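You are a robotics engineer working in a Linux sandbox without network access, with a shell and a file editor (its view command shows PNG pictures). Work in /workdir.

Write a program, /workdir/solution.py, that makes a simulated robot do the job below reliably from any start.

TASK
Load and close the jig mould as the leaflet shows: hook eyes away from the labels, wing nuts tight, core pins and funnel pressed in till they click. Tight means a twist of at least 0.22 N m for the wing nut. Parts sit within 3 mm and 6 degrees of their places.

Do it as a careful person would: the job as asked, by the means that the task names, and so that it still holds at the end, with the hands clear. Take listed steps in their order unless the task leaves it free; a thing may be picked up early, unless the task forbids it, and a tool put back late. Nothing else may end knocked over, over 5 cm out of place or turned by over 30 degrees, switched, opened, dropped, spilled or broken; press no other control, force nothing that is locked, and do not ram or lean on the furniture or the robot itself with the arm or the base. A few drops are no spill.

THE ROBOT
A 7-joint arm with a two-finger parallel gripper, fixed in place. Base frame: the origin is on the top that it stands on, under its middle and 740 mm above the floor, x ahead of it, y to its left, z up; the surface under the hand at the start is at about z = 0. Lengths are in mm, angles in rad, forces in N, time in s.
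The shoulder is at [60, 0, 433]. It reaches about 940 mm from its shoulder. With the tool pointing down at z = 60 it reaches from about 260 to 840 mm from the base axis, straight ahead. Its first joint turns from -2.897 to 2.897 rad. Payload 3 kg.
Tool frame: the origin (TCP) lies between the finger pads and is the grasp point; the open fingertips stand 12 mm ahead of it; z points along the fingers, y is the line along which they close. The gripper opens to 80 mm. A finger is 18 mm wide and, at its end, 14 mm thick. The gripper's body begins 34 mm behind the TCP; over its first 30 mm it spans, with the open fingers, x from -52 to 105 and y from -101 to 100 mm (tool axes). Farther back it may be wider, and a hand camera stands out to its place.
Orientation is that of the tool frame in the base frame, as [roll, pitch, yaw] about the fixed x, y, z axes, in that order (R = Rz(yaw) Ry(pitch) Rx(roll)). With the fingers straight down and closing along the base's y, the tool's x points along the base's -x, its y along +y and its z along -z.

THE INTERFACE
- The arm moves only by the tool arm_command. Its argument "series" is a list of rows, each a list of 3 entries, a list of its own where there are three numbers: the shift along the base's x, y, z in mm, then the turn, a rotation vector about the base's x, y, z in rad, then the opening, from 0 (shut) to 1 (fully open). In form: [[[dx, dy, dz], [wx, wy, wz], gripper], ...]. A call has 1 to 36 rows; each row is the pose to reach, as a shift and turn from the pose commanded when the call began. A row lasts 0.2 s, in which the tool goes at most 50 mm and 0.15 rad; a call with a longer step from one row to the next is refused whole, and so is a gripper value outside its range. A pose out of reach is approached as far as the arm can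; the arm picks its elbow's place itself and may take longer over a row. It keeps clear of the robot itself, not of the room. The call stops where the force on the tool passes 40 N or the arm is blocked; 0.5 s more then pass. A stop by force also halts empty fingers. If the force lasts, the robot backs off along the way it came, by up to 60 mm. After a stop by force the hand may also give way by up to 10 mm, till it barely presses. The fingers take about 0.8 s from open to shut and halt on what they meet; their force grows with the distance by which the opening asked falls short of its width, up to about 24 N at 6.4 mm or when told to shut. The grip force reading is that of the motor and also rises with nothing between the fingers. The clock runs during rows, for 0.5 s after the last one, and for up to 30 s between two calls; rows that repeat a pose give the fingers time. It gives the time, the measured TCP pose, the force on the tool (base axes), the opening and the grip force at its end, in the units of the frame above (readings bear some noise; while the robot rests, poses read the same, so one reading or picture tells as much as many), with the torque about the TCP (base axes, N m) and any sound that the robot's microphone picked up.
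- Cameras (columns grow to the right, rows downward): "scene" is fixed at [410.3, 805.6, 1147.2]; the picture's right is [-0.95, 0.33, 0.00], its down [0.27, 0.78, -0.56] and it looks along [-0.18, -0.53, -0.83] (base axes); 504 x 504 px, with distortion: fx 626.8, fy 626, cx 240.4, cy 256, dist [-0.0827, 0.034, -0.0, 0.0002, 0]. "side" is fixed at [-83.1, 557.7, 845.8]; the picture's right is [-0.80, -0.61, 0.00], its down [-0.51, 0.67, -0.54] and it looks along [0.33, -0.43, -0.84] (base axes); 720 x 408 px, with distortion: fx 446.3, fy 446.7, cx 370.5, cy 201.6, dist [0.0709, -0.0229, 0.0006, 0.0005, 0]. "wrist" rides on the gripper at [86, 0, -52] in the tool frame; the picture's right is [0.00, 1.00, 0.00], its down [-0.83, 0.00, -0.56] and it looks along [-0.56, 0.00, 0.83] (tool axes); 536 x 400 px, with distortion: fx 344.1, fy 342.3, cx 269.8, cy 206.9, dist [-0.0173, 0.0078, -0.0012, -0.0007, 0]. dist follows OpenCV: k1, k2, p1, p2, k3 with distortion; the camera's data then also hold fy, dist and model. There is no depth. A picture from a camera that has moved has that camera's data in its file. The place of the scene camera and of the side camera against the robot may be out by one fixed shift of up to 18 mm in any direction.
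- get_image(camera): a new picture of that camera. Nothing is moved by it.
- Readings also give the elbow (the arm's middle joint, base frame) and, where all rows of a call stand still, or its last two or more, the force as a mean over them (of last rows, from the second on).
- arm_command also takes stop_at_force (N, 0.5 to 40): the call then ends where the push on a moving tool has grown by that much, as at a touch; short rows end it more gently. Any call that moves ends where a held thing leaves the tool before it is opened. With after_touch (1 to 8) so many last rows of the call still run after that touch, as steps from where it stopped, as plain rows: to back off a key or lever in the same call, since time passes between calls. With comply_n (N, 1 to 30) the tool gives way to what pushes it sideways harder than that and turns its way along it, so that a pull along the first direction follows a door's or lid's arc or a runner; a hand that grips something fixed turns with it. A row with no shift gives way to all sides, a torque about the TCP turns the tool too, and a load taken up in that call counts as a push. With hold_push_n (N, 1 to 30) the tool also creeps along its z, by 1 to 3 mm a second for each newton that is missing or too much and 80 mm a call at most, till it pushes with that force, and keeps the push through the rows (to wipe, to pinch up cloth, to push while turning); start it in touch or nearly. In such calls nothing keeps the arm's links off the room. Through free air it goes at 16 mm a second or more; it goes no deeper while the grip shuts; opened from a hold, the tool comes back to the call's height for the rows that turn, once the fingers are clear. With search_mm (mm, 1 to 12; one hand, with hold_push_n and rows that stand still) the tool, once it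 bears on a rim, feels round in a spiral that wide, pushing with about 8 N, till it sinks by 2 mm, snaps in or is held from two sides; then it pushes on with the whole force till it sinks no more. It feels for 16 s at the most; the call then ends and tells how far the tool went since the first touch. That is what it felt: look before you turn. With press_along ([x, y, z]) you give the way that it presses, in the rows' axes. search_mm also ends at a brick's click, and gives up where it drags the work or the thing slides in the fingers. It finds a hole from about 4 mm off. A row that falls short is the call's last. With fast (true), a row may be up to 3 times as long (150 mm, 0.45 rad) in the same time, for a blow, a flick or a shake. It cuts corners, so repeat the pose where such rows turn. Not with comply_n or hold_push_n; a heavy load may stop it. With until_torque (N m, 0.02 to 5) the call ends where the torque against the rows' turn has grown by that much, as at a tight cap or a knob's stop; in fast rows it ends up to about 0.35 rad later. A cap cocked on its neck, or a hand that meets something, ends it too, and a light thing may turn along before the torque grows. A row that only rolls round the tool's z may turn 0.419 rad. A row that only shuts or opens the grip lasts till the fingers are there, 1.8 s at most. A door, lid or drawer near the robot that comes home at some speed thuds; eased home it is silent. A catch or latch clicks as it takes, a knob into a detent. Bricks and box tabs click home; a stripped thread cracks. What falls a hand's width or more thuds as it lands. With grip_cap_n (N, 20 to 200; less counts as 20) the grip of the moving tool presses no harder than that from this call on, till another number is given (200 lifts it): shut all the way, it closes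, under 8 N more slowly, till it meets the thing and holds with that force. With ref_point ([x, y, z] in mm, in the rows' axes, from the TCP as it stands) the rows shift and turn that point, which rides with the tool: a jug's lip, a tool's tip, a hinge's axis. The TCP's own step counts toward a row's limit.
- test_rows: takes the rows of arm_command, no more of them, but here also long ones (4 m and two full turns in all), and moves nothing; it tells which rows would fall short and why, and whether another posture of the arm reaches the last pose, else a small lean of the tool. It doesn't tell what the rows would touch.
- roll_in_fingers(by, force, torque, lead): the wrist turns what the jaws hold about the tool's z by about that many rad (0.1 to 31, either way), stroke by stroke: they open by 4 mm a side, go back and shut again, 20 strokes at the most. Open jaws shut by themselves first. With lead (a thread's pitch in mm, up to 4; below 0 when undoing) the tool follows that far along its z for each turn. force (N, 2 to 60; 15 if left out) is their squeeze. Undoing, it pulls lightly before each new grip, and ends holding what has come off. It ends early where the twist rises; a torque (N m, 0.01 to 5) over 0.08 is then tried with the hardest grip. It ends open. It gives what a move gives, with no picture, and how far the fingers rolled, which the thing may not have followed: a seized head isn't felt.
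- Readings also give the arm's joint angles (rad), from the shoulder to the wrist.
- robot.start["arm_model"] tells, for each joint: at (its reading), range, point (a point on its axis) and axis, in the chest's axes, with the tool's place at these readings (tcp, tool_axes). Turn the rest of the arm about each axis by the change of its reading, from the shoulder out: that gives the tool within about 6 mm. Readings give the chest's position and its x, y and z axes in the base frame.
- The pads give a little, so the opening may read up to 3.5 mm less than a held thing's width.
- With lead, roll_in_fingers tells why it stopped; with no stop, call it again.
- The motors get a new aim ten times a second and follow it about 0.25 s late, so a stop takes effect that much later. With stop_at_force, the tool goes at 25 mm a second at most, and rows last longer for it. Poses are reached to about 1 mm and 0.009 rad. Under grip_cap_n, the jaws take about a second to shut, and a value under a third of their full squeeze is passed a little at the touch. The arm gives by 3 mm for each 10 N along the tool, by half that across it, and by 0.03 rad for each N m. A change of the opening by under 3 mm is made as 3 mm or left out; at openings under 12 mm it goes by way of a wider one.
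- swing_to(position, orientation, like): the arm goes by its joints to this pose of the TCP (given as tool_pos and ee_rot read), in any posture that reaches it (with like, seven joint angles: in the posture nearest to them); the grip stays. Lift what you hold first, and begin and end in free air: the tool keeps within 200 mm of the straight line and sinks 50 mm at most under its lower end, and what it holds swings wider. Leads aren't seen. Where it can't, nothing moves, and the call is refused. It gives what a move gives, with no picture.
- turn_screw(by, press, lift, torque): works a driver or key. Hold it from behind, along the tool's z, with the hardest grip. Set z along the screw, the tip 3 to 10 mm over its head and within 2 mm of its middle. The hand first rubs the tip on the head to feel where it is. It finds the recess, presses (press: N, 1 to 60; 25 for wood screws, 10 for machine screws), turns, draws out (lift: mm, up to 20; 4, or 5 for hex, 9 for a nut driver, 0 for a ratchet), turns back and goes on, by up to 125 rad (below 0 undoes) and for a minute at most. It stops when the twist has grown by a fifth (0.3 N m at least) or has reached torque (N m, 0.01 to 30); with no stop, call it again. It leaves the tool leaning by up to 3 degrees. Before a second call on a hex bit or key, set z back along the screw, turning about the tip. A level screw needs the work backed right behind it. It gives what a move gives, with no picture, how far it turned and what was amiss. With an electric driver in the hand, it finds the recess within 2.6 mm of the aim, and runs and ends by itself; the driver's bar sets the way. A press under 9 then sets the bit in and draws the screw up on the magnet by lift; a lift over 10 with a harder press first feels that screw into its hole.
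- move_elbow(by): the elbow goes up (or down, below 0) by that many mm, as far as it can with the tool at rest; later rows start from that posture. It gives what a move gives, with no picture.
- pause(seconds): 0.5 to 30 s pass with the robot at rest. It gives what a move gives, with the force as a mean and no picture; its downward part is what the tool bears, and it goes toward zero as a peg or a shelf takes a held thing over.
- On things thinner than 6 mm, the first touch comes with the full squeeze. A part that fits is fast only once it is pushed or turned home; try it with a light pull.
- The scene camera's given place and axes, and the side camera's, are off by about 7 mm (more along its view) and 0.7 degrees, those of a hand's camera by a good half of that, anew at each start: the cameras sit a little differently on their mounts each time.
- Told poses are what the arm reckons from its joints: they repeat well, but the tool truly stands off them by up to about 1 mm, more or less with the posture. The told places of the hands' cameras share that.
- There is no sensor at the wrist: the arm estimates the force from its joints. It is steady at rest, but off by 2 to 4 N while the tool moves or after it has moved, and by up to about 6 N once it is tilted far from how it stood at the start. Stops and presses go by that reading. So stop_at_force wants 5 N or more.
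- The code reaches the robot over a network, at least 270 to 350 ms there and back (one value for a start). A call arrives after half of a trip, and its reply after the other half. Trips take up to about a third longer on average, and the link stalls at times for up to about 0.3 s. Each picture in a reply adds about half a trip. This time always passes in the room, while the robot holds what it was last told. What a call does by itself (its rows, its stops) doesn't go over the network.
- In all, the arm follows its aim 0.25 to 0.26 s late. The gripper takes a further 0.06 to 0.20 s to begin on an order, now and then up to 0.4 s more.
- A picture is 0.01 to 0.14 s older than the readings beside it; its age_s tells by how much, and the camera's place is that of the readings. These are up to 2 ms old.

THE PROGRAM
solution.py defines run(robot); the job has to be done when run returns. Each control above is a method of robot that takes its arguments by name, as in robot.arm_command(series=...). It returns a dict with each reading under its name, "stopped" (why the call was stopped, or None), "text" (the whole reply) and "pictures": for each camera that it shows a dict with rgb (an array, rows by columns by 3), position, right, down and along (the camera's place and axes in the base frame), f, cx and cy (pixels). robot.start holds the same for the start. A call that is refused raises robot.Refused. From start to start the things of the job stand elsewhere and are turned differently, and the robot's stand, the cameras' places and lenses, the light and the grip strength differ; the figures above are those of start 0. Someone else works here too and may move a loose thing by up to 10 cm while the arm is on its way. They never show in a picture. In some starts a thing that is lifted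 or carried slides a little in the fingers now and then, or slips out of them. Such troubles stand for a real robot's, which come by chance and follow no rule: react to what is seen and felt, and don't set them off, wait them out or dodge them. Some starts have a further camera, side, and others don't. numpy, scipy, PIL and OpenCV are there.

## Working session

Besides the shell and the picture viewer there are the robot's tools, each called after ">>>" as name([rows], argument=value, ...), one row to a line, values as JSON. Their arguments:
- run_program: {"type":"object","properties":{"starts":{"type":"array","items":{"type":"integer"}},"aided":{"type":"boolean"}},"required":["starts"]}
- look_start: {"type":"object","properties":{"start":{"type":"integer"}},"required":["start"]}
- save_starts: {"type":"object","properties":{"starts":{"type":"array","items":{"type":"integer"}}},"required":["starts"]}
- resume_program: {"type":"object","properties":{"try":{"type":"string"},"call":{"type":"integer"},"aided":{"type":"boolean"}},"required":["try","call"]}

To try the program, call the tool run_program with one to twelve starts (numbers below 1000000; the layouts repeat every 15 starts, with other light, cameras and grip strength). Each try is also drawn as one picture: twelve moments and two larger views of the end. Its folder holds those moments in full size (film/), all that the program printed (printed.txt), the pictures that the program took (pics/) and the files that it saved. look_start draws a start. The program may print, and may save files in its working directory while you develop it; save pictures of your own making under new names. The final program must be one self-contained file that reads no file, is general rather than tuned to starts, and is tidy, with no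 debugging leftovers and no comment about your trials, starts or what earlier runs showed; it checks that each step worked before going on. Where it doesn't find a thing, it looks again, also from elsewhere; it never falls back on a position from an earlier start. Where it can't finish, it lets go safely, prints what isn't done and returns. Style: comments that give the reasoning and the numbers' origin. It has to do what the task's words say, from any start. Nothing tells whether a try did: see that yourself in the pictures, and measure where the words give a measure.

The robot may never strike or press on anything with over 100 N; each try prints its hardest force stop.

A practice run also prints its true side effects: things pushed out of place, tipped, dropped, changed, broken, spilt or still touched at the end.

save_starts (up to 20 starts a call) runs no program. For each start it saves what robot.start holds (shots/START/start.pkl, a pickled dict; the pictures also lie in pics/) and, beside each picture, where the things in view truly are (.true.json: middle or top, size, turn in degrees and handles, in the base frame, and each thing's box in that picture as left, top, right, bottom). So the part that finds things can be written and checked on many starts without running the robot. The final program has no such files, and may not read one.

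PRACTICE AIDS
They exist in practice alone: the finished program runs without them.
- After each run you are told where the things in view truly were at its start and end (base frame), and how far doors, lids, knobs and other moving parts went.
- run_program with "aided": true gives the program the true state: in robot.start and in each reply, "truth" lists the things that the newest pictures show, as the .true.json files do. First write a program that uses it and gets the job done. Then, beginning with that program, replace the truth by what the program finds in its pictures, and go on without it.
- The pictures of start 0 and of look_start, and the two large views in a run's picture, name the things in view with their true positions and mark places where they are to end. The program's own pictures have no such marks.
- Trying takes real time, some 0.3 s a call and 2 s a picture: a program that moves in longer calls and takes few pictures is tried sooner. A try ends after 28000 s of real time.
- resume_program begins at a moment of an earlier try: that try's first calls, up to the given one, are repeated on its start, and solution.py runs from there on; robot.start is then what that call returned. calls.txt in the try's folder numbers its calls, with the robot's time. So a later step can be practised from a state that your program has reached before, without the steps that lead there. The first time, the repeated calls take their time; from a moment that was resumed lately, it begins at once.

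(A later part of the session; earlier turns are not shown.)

```bash
cd /workdir; cat src/g_job.py
```

```text
# ----------------------------------------------------------------------------------------------
# The job
# ----------------------------------------------------------------------------------------------

# Heights of the parts' origins once they are seated.
INSERT_Z, HOOK_Z, DOWEL_Z, COVER_Z, TOP_Z, NUT_Z, FUNNEL_Z = 18, 33.6, 14, 36.2, 46.2, 54.2, 66
PITCH = 1.25  # of the M8 studs


class Job:
    def __init__(self, robot):
        self.arm = Arm(robot)
        self.bench = Bench(robot, self.arm)
        self.hands = Hands(self.arm, self.bench)
        self.wanted = {"cover": 1, **{tint + " insert": 1 for tint in INSERT_TINTS},
                       "funnel": 1, "core pin": 4, "wing nut": 2, "washer": 2, "hook": 4, "dowel": 2}
        self.tints = None
        self.dead_ends = []  # grips in which a seat was out of reach

    def read_labels(self):
        """The inserts' tints in the order of the pockets: each goes to the label of its hue."""
        bench = self.bench
        grey = np.array(TINTS["grey"][:2])
        hues = np.zeros((len(POCKETS), 2))
        for view in bench.views:
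            for k, x in enumerate(POCKETS):
                colour = view.colour(apply(bench.mould.place, dots(x + np.arange(-15, 16, 3), LABEL_Y + np.array([-3.5, 3.5]), 26)))
                hues[k] += 0 if colour is None else chroma(colour) - bench.wood - grey
        return max(itertools.permutations(INSERT_TINTS),
                   key=lambda order: np.sum(unit(hues) * unit([TINTS[tint][:2] - grey for tint in order])))

    def persist(self, method, *arguments):
        """Do a step; where it goes wrong, put the load down, look round and begin it again."""
        for tries_left in range(7, -1, -1):
            try:
                return method(*arguments)
            except (Trouble, self.arm.robot.Refused) as trouble:
                if not tries_left or self.bench.mould is None:
                    raise
                print(f"Trying again: {trouble}.")
                self.empty_hand()
                if not isinstance(trouble, NoWay):
                    self.arm.grip(80)
                    self.bench.survey(self.wanted)

    def empty_hand(self):
        arm, bench = self.arm, self.bench
        if self.hands.holds():
            self.hands.put_back()
        elif bench.held:
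            bench.things.remove(bench.held)
            bench.held = None
        arm.ease()
        if arm.width > arm.opening + 1:
            arm.grip(arm.width + 6)
        arm.rise(CARRY)

    def install(self, name, seat, put_in):
        """Fetch a part and have it put in."""
        bench, hands = self.bench, self.hands
        for _ in range(4):
            parts = bench.loose(name)
            if not parts:
                raise Lost(f"no {name} is in sight")
            plan = hands.come_over(plan for plan in hands.plans(parts, seat) if (*plan, id(seat)) not in self.dead_ends)
            if plan:
                break
            hands.make_room(bench.loose("rack")[0] if name == "hook" else parts[0], parts, seat)
        else:
            raise NoWay(f"no way to the {name}")
        hands.pick(*plan)
        try:
            hands.lift()
            put_in(plan[0], seat)
        except NoWay:
            self.dead_ends.append((*plan, id(seat)))
            raise
        except Trouble:
            plan[0].seat = None
            raise
        self.wanted[name] -= 1

    def sink(self, seat, entry, force=6):
        """Lower the load till it bears. If that is on the rim, `entry` over its seat, feel for the way in."""
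        arm, hands = self.arm, self.hands
        arm.lower(arm.height - hands.above(seat) - 3, force=force)
        clicked = False
        if hands.above(seat) > entry - 1.5:
            clicked = arm.press(14, 5, search_mm=3)
        return clicked

    def push_home(self, thing, spot, opening, force, entry):
        """Press on a spot of a seated part with the fingertips, unless it stands `entry` proud, on the rim.

        Gives how far it is still proud, and whether it clicked.
        """
        arm = self.arm
        top = apply(thing.place, spot)
        arm.grip(opening)
        over = hand(*top[:2], top[2] + 12 + entry + 4, yaw_of(arm.place))
        arm.rise(over[2, 3])
        arm.go(at_height(over, arm.height), over, step=15)
        arm.lower(top[2] + 12 - 3, step=1.3)
        clicked = arm.height - 12 - top[2] < entry - 1.5 and arm.press(force, 8)
        proud = arm.height - 12 - top[2]
        arm.ease()
        arm.rise(arm.height + 25, step=12)
        return proud, clicked

    def inspect(self, thing):
        """Look at a part in the mould. Gives its pose in its seat's frame, or None if it is not there."""
        arm, bench = self.arm, self.bench
        arm.rise(thing.place[2, 3] + thing.shape.top + 45)
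        arm.grip(70)
        view = bench.look(without=thing)
        bench.measure_mould(view)
        twist = 0.2 * bool(KINDS[thing.name].period)
        place, support = view.locate(thing.shape, thing.place, 5, twist, [2, 2, 0.5, 0.01, 0.01, twist / 4])
        return inverse(thing.place) @ place if support > 0.4 else None

    def confirm(self, thing):
        """The task allows 3 mm and 6 degrees; some of that is kept for the camera's error."""
        off = self.inspect(thing)
        if off is None or np.linalg.norm(off[:3, 3]) > 2.5 or abs(yaw_of(off)) > 0.09:
            raise Trouble(f"the {thing.name} does not lie in its place")
        return off

    def put_insert(self, thing, seat):
        arm, bench = self.arm, self.bench
        self.hands.bring(seat, 13)
        self.sink(seat, 8)
        if self.hands.above(seat) > 6.5:
            raise Trouble("the insert does not go into its pocket")
        arm.press(12, 4)
        self.hands.check_hold(bench.look())
        along = thing.place[:3, 1]
        if abs(along[2]) > 0.04:  # one end has met the rim and tipped it between the pads: draw that end off
            arm.press(8, 0, between(arm.place, [shifted(arm.place, *-2.5 * np.sign(along[2]) * along[:2])], 1))
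        self.hands.let_go(seat, 3.2)  # no wider: the next insert is only 16 mm away
        proud, _ = self.push_home(thing, (0, -8, 18), 12, 28, 8)
        if proud > 0.8:  # it sits askew in its pocket
            proud = max(self.push_home(thing, (0, y, 18), 12, 28, 8)[0] for y in (24, -24))
        if proud > 1.5:
            raise Trouble("the insert does not go down")
        off = self.confirm(thing)
        thing.seat = seat @ pose(*off[:2, 3])

    def put_hook(self, thing, seat):
        # The fingertips land on the insert's rim, and the hook drops the last 4 mm into its recess.
        self.hands.bring(seat, 9)
        self.arm.lower(self.arm.height - 9)
        self.hands.let_go(seat, 11)
        self.confirm(thing)

    def put_dowel(self, thing, seat):
        seat = self.hands.bring(seat, 16)
        self.sink(seat, 12)
        self.arm.press(20, 8)
        if self.hands.above(seat) > 9:
            raise Trouble("the dowel does not go into its hole")
        self.hands.let_go(seat, 9)
        proud, _ = self.push_home(thing, (0, 0, 40), 0, 30, 12)
        if abs(proud) > 1.5:
            raise Trouble("the dowel does not go down")

    def put_cover(self, thing, seat):
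        self.hands.bring(seat, 31)
        self.arm.lower(self.arm.height - 34, force=7)
        self.arm.press(8, 8, comply_n=2)
        proud = self.hands.above(seat)
        if proud > 15:
            raise Trouble("the cover does not go over the dowels")
        self.hands.let_go(seat, 16)
        if abs(proud) > 1.2 and self.push_home(thing, (0, BOSS_Y, 31), 8, 20, 17)[0] > 1.8:
            raise Trouble("the cover does not go down")
        self.confirm(thing)

    def put_washer(self, thing, seat):
        seat = self.hands.bring(seat, 21)
        self.sink(seat, 17)
        if self.hands.above(seat) > 14:
            raise Trouble("the washer does not go onto its stud")
        self.hands.let_go(seat, 12)
        self.confirm(thing)

    def put_nut(self, thing, seat):
        arm = self.arm
        seat = self.hands.bring(seat, 13)
        self.sink(seat, 11)
        arm.press(10, 4)
        low, _ = self.wrist_range()
        self.twist(max(low, -1.0), 0.1)
        if not arm.lower(arm.height + 7, force=7):  # a nut on its thread cannot be lifted
            raise Trouble("the wing nut does not take the thread")
        thing.place = arm.place @ self.bench.in_hand
        thing.seat, self.bench.held = inverse(self.bench.mould.place) @ thing.place, None
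        arm.grip(50)

    def put_snap(self, thing, seat, entry, top, opening):
        arm, hands = self.arm, self.hands
        seat = hands.bring(seat, entry + 4)
        arm.lower(arm.height - entry - 7)
        clicked = arm.press(20, 5, search_mm=4)
        clicked = arm.press(18, 4) or clicked
        proud = hands.above(seat)
        if not clicked and proud > entry - 1.5:
            raise Trouble(f"the {thing.name} does not go into its hole")
        hands.let_go(seat, 12)
        for force in (28, 30):
            if not clicked:
                proud, clicked = self.push_home(thing, (0, 0, top), opening, force, entry)
        if not clicked or proud > 3:
            raise Trouble(f"the {thing.name} did not click home")

    def put_pin(self, thing, seat):
        self.put_snap(thing, seat, 9, 15, 0)

    def put_funnel(self, thing, seat):
        self.put_snap(thing, seat, 12, 20, 12)

    # --- screwing the wing nuts down

    def wrist_range(self):
        """How far the hand can turn on the spot, clockwise (below 0) and the other way."""
        arm, ends = self.arm, []
        obstacles = self.bench.obstacles()[len(STAND):]  # the robot itself is its controller's care
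        for way in (-1, 1):
            angle = 0.0
            while abs(angle) < PI and gap(moved(spun(arm.place, angle + 0.1 * way), HAND), obstacles) > 8 \
                    and arm.chain.follow(arm.joints, [spun(arm.place, (angle + 0.1 * way) * k / 4) for k in (1, 2, 3, 4)])[1][0] < 0.8:
                angle += 0.1 * way
            good, bad = 0.0, angle + 0.1 * way
            while abs(bad - good) > 0.11:
                if arm.reaches([spun(arm.place, angle / 2), spun(arm.place, angle + 0.06 * way)]):
                    good = angle
                else:
                    bad = angle
                angle = (good + bad) / 2
            ends.append(good)
        return ends

    def twist(self, angle, step, **options):
        count = int(np.ceil(abs(angle) / step)) or 1
        return self.arm.command([spun(self.arm.place, angle * k / count) for k in range(1, count + 1)], **options)

    def measure_nut(self, nut):
        """With the open hand round it: the nut's height over its washer; its pose is updated."""
        bench = self.bench
        view = bench.look(without=nut)
        bench.measure_mould(view)
        down = bench.mould.place @ pose(ENDS[int(nut.seat[0, 3] > 0)], STUD_Y, NUT_Z)
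        guesses = []
        for yaw in np.arange(0, PI, 0.1):
            places = np.array([down @ pose(0, 0, z, yaw) for z in np.arange(-1.5, 10, 0.7)])
            edges = view.visible_edges(NUT, places[6])
            scores = view.agreement(edges, places, 1.5) * len(edges)
            guesses.append((scores.max(), places[scores.argmax()]))
        guesses = sorted(guesses, key=lambda guess: -guess[0])[:6]
        fits = [view.fit(NUT, guess, [0.3, 0.3, 2, 0, 0, 0.1]) for _, guess in guesses]
        place, support = max(fits, key=lambda fit: (fit[1] - 0.2) * len(view.visible_edges(NUT, fit[0])))
        self.sup = support
        if support < 0.3:
            raise Trouble("the wing nut is not seen on its stud")
        nut.seat = inverse(bench.mould.place) @ pose(*down[:2, 3], place[2, 3], yaw_of(place))
        nut.place = bench.mould.place @ nut.seat
        return nut.seat[2, 3] - NUT_Z

    def go_to_nut(self, nut):
        """Stand round the nut with open fingers, at a height that holds its hub all the way down."""
        arm, bench = self.arm, self.bench
        if np.hypot(*(arm.place - nut.place)[:2, 3]) > 5:
            arm.rise(CARRY)
            arm.grip(50)
            for _, _, there in self.hands.seat_options(NUT, pose(*nut.seat[:2, 3], NUT_Z), hand(0, 0, 16, 0)):
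                try:
                    bench.travel(at_height(there, CARRY), [there])
                    break
                except NoWay:
                    continue
            else:
                raise NoWay("no way to the wing nut")
            bench.measure_mould(bench.look())
        over = hand(*nut.place[:2, 3], arm.height, yaw_of(arm.place))
        arm.trim(over)
        if arm.lower(bench.mould.place[2, 3] + NUT_Z + 16, step=4, force=7):
            raise Trouble("the fingers touched something by the wing nut")

    def take_nut(self, nut, low, high, every):
        """Turn the open hand back, square to the wings, and shut it. Gives how far it can then turn on.

        The pads hold the hub `every` half turn and the wings' tips in between.
        """
        arm = self.arm
        now = (low + high) / 2 + wrapped(yaw_of(arm.place) - (low + high) / 2)
        start = min(high, high + 0.3 - (high + 0.3 - yaw_of(nut.place)) % every)  # 0.3 rad off they still square it
        self.twist(start - now, 0.4)
        arm.trim(hand(*nut.place[:2, 3], self.bench.mould.place[2, 3] + NUT_Z + 16, yaw_of(arm.place)))
        arm.grip(0)
        return start - low

    def leave_nut(self, nut):
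        """Open the hand. Gives the twist that it bore till then: the reading's error stays while the arm rests."""
        arm = self.arm
        nut.place = pose(*nut.place[:3, 3], yaw_of(arm.place) + PI / 2 * (arm.width > 26))
        twist = arm.reading["torque"][2]
        arm.grip(50)
        return twist - arm.reading["torque"][2]

    def screw(self, end, tight):
        """Screw the nut on that stud down, till it is tight or only till it is 1.2 mm over its washer."""
        nut = min(self.bench.seated("wing nut"), key=lambda nut: abs(nut.seat[0, 3] - end))
        self.go_to_nut(nut)
        low, high = yaw_of(self.arm.place) + np.array(self.wrist_range())
        if high - low < 2:
            raise Trouble("no room to turn the wing nut")
        for _ in range(20):
            due = (self.measure_nut(nut) - (0.2 if tight else 1.2)) * 2 * PI / PITCH
            if due < 1.5 or self.run_down(nut, due, low, high) > 0.15:
                break
        else:
            raise Trouble("the wing nut does not go down")
        if tight:
            self.tighten(nut, low, high)

    def run_down(self, nut, due, low, high):
        """Turn the nut by that angle in up to four strokes. Gives the twist of the last one."""
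        for _ in range(4):
            angle = min(self.take_nut(nut, low, high, PI / 2), due, 5)
            self.twist(-angle, 0.3, until_torque=0.45)
            borne, due = self.leave_nut(nut), due - angle
            if due < 0.6 or borne > 0.15:
                break
        return borne

    def tighten(self, nut, low, high):
        """The twist is read to about 0.04 N m, so 0.4 leaves a wide margin over the 0.22 that are asked."""
        arm = self.arm
        for _ in range(10):
            room = self.take_nut(nut, low, high, PI if high - low > 4 else PI / 2)
            first = arm.reading["torque"][2]
            while room > 0.1 and arm.reading["torque"][2] - first < 0.6:
                step = min(room, 0.5 if arm.reading["torque"][2] - first < 0.3 else 0.25)
                self.twist(-step, 0.125, until_torque=0.7)
                room -= step
            borne = self.leave_nut(nut)
            if self.measure_nut(nut) < 1.5 and borne > 0.4:
                return
        raise Trouble("the wing nut does not get tight")

    # --- the steps

    def find_parts(self):
        self.bench.survey(self.wanted)
        self.tints = self.read_labels()

    def load_insert(self, pocket):
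        self.install(self.tints[pocket] + " insert", pose(POCKETS[pocket], 0, INSERT_Z), self.put_insert)

    def load_hook(self, pocket):
        insert = self.bench.seated(self.tints[pocket] + " insert")[0]
        self.install("hook", insert.seat @ pose(-0.3, -3, HOOK_Z - INSERT_Z), self.put_hook)

    def put_rack_back(self):
        for rack in self.bench.loose("rack"):
            for _ in range(3):
                if distance(rack.place, rack.home) > 20:
                    self.hands.slide(rack, (rack.home - rack.place)[:2, 3])
            if distance(rack.place, rack.home) > 40:
                raise Trouble("the rack does not go back to its place")

    def draw_mould_out(self):
        """The hand can turn right round a stud only from 228 mm off the arm's axis. The cover has left room behind."""
        bench, mould = self.bench, self.bench.mould
        others = np.vstack([bench.obstacles(mould, *bench.seated()), bench.strangers])
        least, place = min(4, gap(moved(mould.place, BASE.boxes), others) - 0.5), mould.place
        while min(to_polar(place @ pose(x, STUD_Y))[0] for x in ENDS) < 228 and distance(place, mould.place) < 100:
            if gap(moved(place @ pose(y=5), BASE.boxes), others) < least:
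                break
            place = place @ pose(y=5)
        if place is not mould.place:
            self.hands.draw_mould(place[:2, 3])

    def put_mould_back(self):
        mould = self.bench.mould
        if distance(mould.place, mould.home) > 15:
            self.hands.draw_mould(mould.home[:2, 3])
        if distance(mould.place, mould.home) > 15:
            raise Trouble("the mould does not go back to its place")

    def steps(self):
        """The job in the leaflet's order, as (name, method, arguments)."""
        install = self.install
        return [("finding the parts", self.find_parts),
                *[(f"insert {k + 1}", self.load_insert, k) for k in range(4)],
                *[(f"hook {k + 1}", self.load_hook, k) for k in range(4)],
                ("putting the hooks' rack back", self.put_rack_back),
                *[(f"dowel {k + 1}", install, "dowel", pose(x, DOWEL_Y, DOWEL_Z), self.put_dowel) for k, x in enumerate(ENDS)],
                ("the cover", install, "cover", pose(z=COVER_Z), self.put_cover),
                ("drawing the mould out", self.draw_mould_out),
                *[(f"washer {k + 1}", install, "washer", pose(x, STUD_Y, TOP_Z), self.put_washer) for k, x in enumerate(ENDS)],
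                ("wing nut 1", install, "wing nut", pose(ENDS[0], STUD_Y, NUT_Z), self.put_nut),
                # The studs stand outside the inserts that carry the cover, so one tight nut alone would tip it.
                ("running wing nut 1 down", self.screw, ENDS[0], False),
                ("wing nut 2", install, "wing nut", pose(ENDS[1], STUD_Y, NUT_Z), self.put_nut),
                ("tightening wing nut 2", self.screw, ENDS[1], True),
                ("tightening wing nut 1", self.screw, ENDS[0], True),
                ("checking wing nut 2", self.screw, ENDS[1], True),
                ("putting the mould back", self.put_mould_back),
                *[(f"core pin {k + 1}", install, "core pin", pose(x + PIN_X, PIN_Y, TOP_Z), self.put_pin)
                  for k, x in enumerate(POCKETS)],
                ("the funnel", install, "funnel", pose(0, BOSS_Y, FUNNEL_Z), self.put_funnel),
                ("clearing the hand", self.bench.climb)]

    def give_up(self):
        """Leave nothing in the hand: if the load cannot go back, it is set down where it is."""
        try:
            self.empty_hand()
        except (Trouble, self.arm.robot.Refused):
            self.arm.lower(12)
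            self.arm.grip(self.arm.width + 10)
            self.arm.command(between(self.arm.place, [shifted(self.arm.place, z=50)], 15))


def run(robot):
    job = Job(robot)
    steps = job.steps()
    for number, (_, *step) in enumerate(steps):
        try:
            job.persist(*step)
        except (Trouble, robot.Refused) as trouble:
            print(f"Stopped: {trouble}. Not done: {', '.join(step[0] for step in steps[number:])}.")
            job.give_up()
            return
    print("The mould is loaded and closed.")
```

```bash
cd /workdir; cat src/f_hands.py
```

```text
# ----------------------------------------------------------------------------------------------
# Picking up and bringing to the mould
# ----------------------------------------------------------------------------------------------

class Grip:
    """The hand's pose on a part, the opening to come with, and the width that a good hold reads."""

    def __init__(self, place, opening, width, cost=0.0):
        self.place, self.opening, self.width, self.cost = place, opening, width, cost

    def way(self, thing):
        """The hand's poses on its way to the thing: at the carrying height, 40 mm off, and there."""
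        there = thing.place @ self.place
        near = there @ pose(z=-40)
        return at_height(near, CARRY), near, there


def all_round(z, opening, width):
    return [Grip(hand(0, 0, z, yaw), opening, width) for yaw in np.arange(0, 2 * PI, PI / 8)]


ACROSS = (-PI / 2, PI / 2)  # the fingers close along the part's x
# The fingertips reach 12 mm past the TCP; these heights leave them 2 mm or more above what lies beneath.
GRIPS = {
    INSERT: [Grip(hand(0, y, 23.5, yaw, lean), 48, 31.5, cost + 1.5 * abs(lean)) for yaw in ACROSS
             for y, cost in ((-14, 0), (-26, 0.15), (25, 0.15), (32, 0.4)) for lean in (0, -0.2, 0.2, -0.4)]
    + [Grip(hand(0, 0, 23.5, yaw, lean), 80, 71.5, 0.8 + 1.5 * abs(lean)) for yaw in (0, PI) for lean in (0, -0.2, -0.4)],
    HOOK: [Grip(hand(-9, 6.5, 10.2, yaw), 16, 1.2) for yaw in ACROSS],  # by its shank, over the rack's channel
    DOWEL: all_round(37, 30, 11.2),
    COVER: [Grip(hand(0, BOSS_Y, 25, yaw), 56, 31.7) for yaw in ACROSS],
    WASHER: all_round(14.5, 40, 20.6),
    # Up to 0.5 rad off its wings the pads still hold the nut by its hub.
    NUT: [Grip(hand(0, 0, 14.5, yaw + aside), 34, 15.2, abs(aside) / 2) for yaw in (0, PI) for aside in (0, -0.42, 0.42)]
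    + [Grip(hand(0, 0, 14.5, yaw), 54, 37.2, 0.6) for yaw in ACROSS],
    PIN: all_round(14.5, 28, 12.8),
    FUNNEL: all_round(17, 46, 29.6),
}


def touches(spots):
    """Ways to rest the shut fingertips, or one of the open ones, on one of these spots."""
    ways = []
    for spot, yaw, lean, aside in itertools.product(spots, np.arange(0, 2 * PI, PI / 8), (0, -0.3, 0.3, -0.5, 0.6), (0, -47, 47)):
        place = hand(*spot, yaw, lean) @ pose(7 * np.sign(lean), aside, -12)
        ways.append(Grip(place, 80 * bool(aside), 0, 0.5 * bool(aside) + 1.5 * abs(lean) + 0.004 * np.hypot(*spot[:2])))
    return ways


TOUCHES = {INSERT: touches(dots((-10, 0, 10), (-26, 26), 18)), RACK: touches(dots(np.arange(-72, 73, 24), (-19,), 18))}
ANY_TURN = (DOWEL, WASHER, NUT, PIN, FUNNEL)  # these may go to their seats turned in any way


def awkwardness(place):
    """The wrist is at ease with the camera towards the robot, but near the column with it outwards."""
    radius, azimuth, _, yaw = to_polar(place)[:4]
    return 0.12 * abs(wrapped(yaw - azimuth - PI * (radius < 300)))


class Hands:
    """Chooses grips, picks parts up and brings them over their seats."""

    def __init__(self, arm, bench):
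        self.arm, self.bench, self.known_reach = arm, bench, {}
        self.grip = self.origin = None  # how the load is held, and where it was taken from

    def in_reach(self, place):
        """Whether the arm's model finds a way down to the pose."""
        key = tuple(np.round(to_polar(place) / (15, 0.06, 15, 0.1, 0.1, 0.1)))
        if key not in self.known_reach:
            self.known_reach[key] = bool(self.arm.routes(self.arm.place, self.arm.joints, at_height(place, CARRY),
                                                         [place], lambda path: True))
        return self.known_reach[key]

    def crowding(self, thing, grip):
        """A cost for how closely the hand would pass other things on its way to the grip."""
        solids = np.vstack([HAND, finger_boxes(grip.opening)])
        solids = np.vstack([moved(place, solids) for place in between(grip.way(thing)[0], grip.way(thing)[1:], 20)])
        room = gap(solids, self.bench.obstacles(thing))
        if room < 2.5 or gap(moved(thing.place @ grip.place, HAND), boxes((-2e3, 2e3, -2e3, 2e3, -50, 0))) < 5:
            return np.inf
        return 0.03 * max(0, 12 - room) + 0.06 * max(0, 20 - gap(solids, self.bench.strangers))

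    def seat_options(self, shape, seat, grip):
        """The seat, turned in the ways that are open to the part in this grip, the easiest first."""
        seats = [seat]
        if shape in ANY_TURN:
            seats = [spun(seat, yaw + aside - yaw_of(seat @ grip)) for yaw in ACROSS for aside in (0, -0.5, 0.5)]
        options = []
        for option in seats:
            there = self.bench.mould.place @ option @ grip
            solids = np.vstack([moved(shifted(there, z=up), HAND) for up in (0, 25, 50)])
            if gap(solids, self.bench.obstacles()) > 3:
                options.append((awkwardness(there) + 0.3 * abs(np.cos(yaw_of(option @ grip))), option, there))
        return sorted(options, key=lambda option: option[0])

    def plans(self, things, seat=None):
        """The (thing, grip) that can be picked up and, if a seat is given, put there: the best first."""
        plans = []
        for thing in things:
            for grip in GRIPS[thing.shape]:
                cost = grip.cost + awkwardness(thing.place @ grip.place) + self.crowding(thing, grip)
                if cost < np.inf:
                    options = [(0, None, None)] if seat is None else self.seat_options(thing.shape, seat, grip.place)
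                    plans += [(cost + options[0][0], thing, grip, options)] if options else []
        for _, thing, grip, options in sorted(plans, key=lambda plan: plan[0]):
            if any(there is None or self.in_reach(there) for _, _, there in options):
                yield thing, grip

    def come_over(self, plans, shift=(0, 0)):
        """Go above the first of the plans that the arm can follow; None if there is none."""
        self.arm.rise(CARRY)
        for thing, grip in itertools.islice(plans, 10):
            high, near, there = grip.way(thing)
            try:
                self.bench.travel(high, [near, there, shifted(there, *shift)])
                return thing, grip
            except NoWay:
                continue
        return None

    def make_room(self, thing, parts, seat):
        """Slide a thing by the shortest free way to where the parts (itself, or those on it) can be taken."""
        bench, group = self.bench, [thing, *(part for part in parts if part is not thing)]
        places, others = [member.place for member in group], bench.obstacles(*group)
        least = min(4, gap(moved(thing.place, thing.shape.boxes), others) - 0.5)
        for reach, angle in itertools.product(range(30, 151, 20), np.arange(0, 2 * PI, PI / 8)):
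            shift = reach * np.array([np.cos(angle), np.sin(angle)])
            way = [moved(shifted(thing.place, *shift * share), thing.shape.boxes) for share in np.arange(0.125, 1.1, 0.125)]
            if gap(np.vstack(way), others) < least or gap(way[-1], np.vstack([others, bench.strangers])) < 15:
                continue
            for member, place in zip(group, places):
                member.place = shifted(place, *shift)
            roomy = all(any(grip.cost < 0.2 and gap(moved(part.place @ grip.place, HAND), others) > 20
                            and self.in_reach(part.place @ grip.place) for _, grip in self.plans([part], seat))
                        for part in parts)
            for member, place in zip(group, places):
                member.place = place
            if roomy and self.slide(thing, shift, group[1:]):
                return
        raise NoWay(f"no room can be made round the {thing.name}")

    def slide(self, thing, shift, riders=()):
        """Draw a thing along the table under a fingertip. Tells whether the hand had a way to do so."""
        arm, bench = self.arm, self.bench
        others = bench.obstacles(thing, *riders)

        def free(touch):
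            solids = moved(thing.place @ touch.place, np.vstack([HAND, finger_boxes(touch.opening)]))
            return all(gap(moved(pose(*np.multiply(shift, share)), solids), others) > 2.5 for share in np.arange(0, 1.1, 0.125))

        ways = sorted(TOUCHES[thing.shape], key=lambda touch: touch.cost + awkwardness(thing.place @ touch.place))
        plan = self.come_over(((thing, touch) for touch in ways if free(touch) and self.crowding(thing, touch) < np.inf), shift)
        if plan is None:
            return False
        bench.follow(thing, riders, 8)
        _, near, there = plan[1].way(thing)
        arm.grip(plan[1].opening)
        arm.go(at_height(near, arm.height), near, there @ pose(z=-8), step=20)
        arm.feel(there @ pose(z=6))
        start = arm.place
        # The pads hold better than the table does; the push is kept above the error of its reading.
        arm.press(9, 3)
        for goal in between(start, [shifted(start, *shift)], 16):
            if arm.height < start[2, 3] - 5:  # the fingertip is slipping off
                break
            arm.press(9, 0, between(arm.place, [at_height(goal, arm.height)], 4))
        arm.ease()
        for member in (thing, *riders):
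            member.place = shifted(member.place, *(arm.place - start)[:2, 3])
        arm.go(arm.place @ pose(z=-40), step=15)
        arm.rise(CARRY)
        bench.follow(thing, riders, 30)
        return True

    def pick(self, thing, grip):
        """From above the thing: look twice, since it may have been moved, and take it."""
        arm, bench = self.arm, self.bench
        arm.grip(grip.opening)
        for _ in range(2):
            if not bench.measure(thing) or self.crowding(thing, grip) == np.inf:
                raise Lost(f"the {thing.name} is not where it was")
            _, near, there = grip.way(thing)
            if arm.height > near[2, 3] + 10:
                arm.go(at_height(near, arm.height), near, step=25)
        self.close_on(thing, grip, near, there)
        # The pads centre and square the part across themselves; along them it stays as it lay.
        x, _, z = (inverse(arm.place) @ there)[:3, 3]
        bench.held, bench.in_hand, self.grip, self.origin = thing, pose(x, 0, z) @ inverse(grip.place), grip, thing.place

    def close_on(self, thing, grip, near, there):
        arm = self.arm
        arm.trim(near)
        goal = shifted(arm.place, *(there - near)[:2, 3], there[2, 3] - arm.height)
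        # The force reading swings in a quick move, so a stop counts only if it comes again in a slow one.
        if arm.feel(goal, step=4, force=7) and arm.feel(goal) and distance(arm.place, goal) > 1.5:
            arm.go(near, step=15)
            raise Lost(f"the fingers touched something on their way to the {thing.name}")
        if abs(arm.grip(0) - grip.width) > 2:
            arm.grip(grip.opening)
            arm.go(near, step=15)
            raise Lost(f"the fingers did not close on the {thing.name}")

    def lift(self):
        self.arm.rise(self.arm.height + 15, step=5)  # pins and dowels are drawn out of holes
        self.arm.rise(CARRY)

    def check_hold(self, view):
        thing = self.bench.held
        if self.arm.width < self.grip.width - 3 or self.bench.measure_held(view) < 0.3:
            raise Lost(f"the {thing.name} is no longer in the fingers as it was")

    def bring(self, seat, hover):
        """Hold the load `hover` mm over its seat, as measured in pictures that show both."""
        arm, bench = self.arm, self.bench
        for _, seat, there in self.seat_options(bench.held.shape, seat, inverse(bench.in_hand)):
            try:
                bench.travel(at_height(there, CARRY), [there])
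                break
            except NoWay:
                continue
        else:
            raise NoWay(f"no way to the seat of the {bench.held.name}")
        self.align(seat, hover)
        return seat

    def align(self, seat, hover):
        arm, bench = self.arm, self.bench
        for _ in range(5):
            view = bench.look()
            self.check_hold(view)
            if not bench.measure_mould(view) and bench.held.shape is not COVER:
                raise Lost("the mould is not where it was")
            goal = shifted(bench.mould.place @ seat, z=hover) @ inverse(bench.in_hand)
            if gap(moved(shifted(goal, z=-hover), HAND), bench.obstacles()) < 1:
                raise Trouble(f"the {bench.held.name} has turned in the fingers")
            settled = distance(arm.place, goal) < 2 and np.linalg.norm(turn_between(arm.place, goal)) < 0.03
            if arm.height > goal[2, 3] + 8:
                arm.go(at_height(goal, arm.height), shifted(goal, z=3), step=20)
            if arm.trim(goal) and settled:
                arm.trim(goal)
            if settled:
                return
        raise Trouble(f"the {bench.held.name} does not keep still in the fingers")

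    def above(self, seat):
        """How far the load still is above its seat."""
        return (self.arm.place @ self.bench.in_hand - self.bench.mould.place @ seat)[2, 3]

    def holds(self):
        return self.bench.held is not None and self.arm.width > self.grip.width / 2

    def put_back(self):
        """Set the load down where it was taken from, which may be a hole in a holder."""
        arm, bench, thing = self.arm, self.bench, self.bench.held
        arm.ease()
        self.lift()
        bench.measure_held(bench.look())
        there = self.origin @ inverse(bench.in_hand)
        bench.travel(at_height(there, CARRY), [there])
        arm.go(shifted(there, z=20), step=20)
        arm.trim(shifted(there, z=20))
        arm.lower(there[2, 3] - 3)
        if thing.shape in (DOWEL, PIN, FUNNEL) and arm.height > there[2, 3] + 4:
            arm.press(10, 5, search_mm=4)
        thing.place, bench.held = self.origin, None
        arm.grip(self.grip.opening)
        arm.go(arm.place @ pose(z=-40), step=15)

    def draw_mould(self, goal):
        """Slide the covered mould along the table, by the cover's boss, till its middle is at the goal."""
        arm, bench = self.arm, self.bench
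        cover = bench.seated("cover")[0]
        plan = self.come_over(self.plans([cover]), goal - bench.mould.place[:2, 3])
        if plan is None:
            raise NoWay("no way to the cover's boss")
        arm.grip(plan[1].opening)
        if bench.measure_mould(bench.look()) < 0.4:
            raise Lost("the mould is not where it was")
        _, near, there = plan[1].way(cover)
        arm.go(near, step=20)
        self.close_on(cover, plan[1], near, there)
        shift = goal - bench.mould.place[:2, 3]
        arm.command(between(arm.place, [shifted(arm.place, *shift)], 5))
        bench.move_mould(shifted(bench.mould.place, *(arm.place - there)[:2, 3]))
        arm.grip(80)
        arm.rise(CARRY)
        bench.follow(cover, [], 12)
        bench.move_mould(cover.place @ inverse(cover.seat))

    def let_go(self, seat, more):
        """Open by so much more than the part's width and leave it in the mould."""
        thing, self.bench.held = self.bench.held, None
        thing.seat, thing.place = seat, self.bench.mould.place @ seat
        self.arm.ease()
        self.arm.grip(self.grip.width + more)
        self.arm.rise(self.arm.height + 25, step=12)
```

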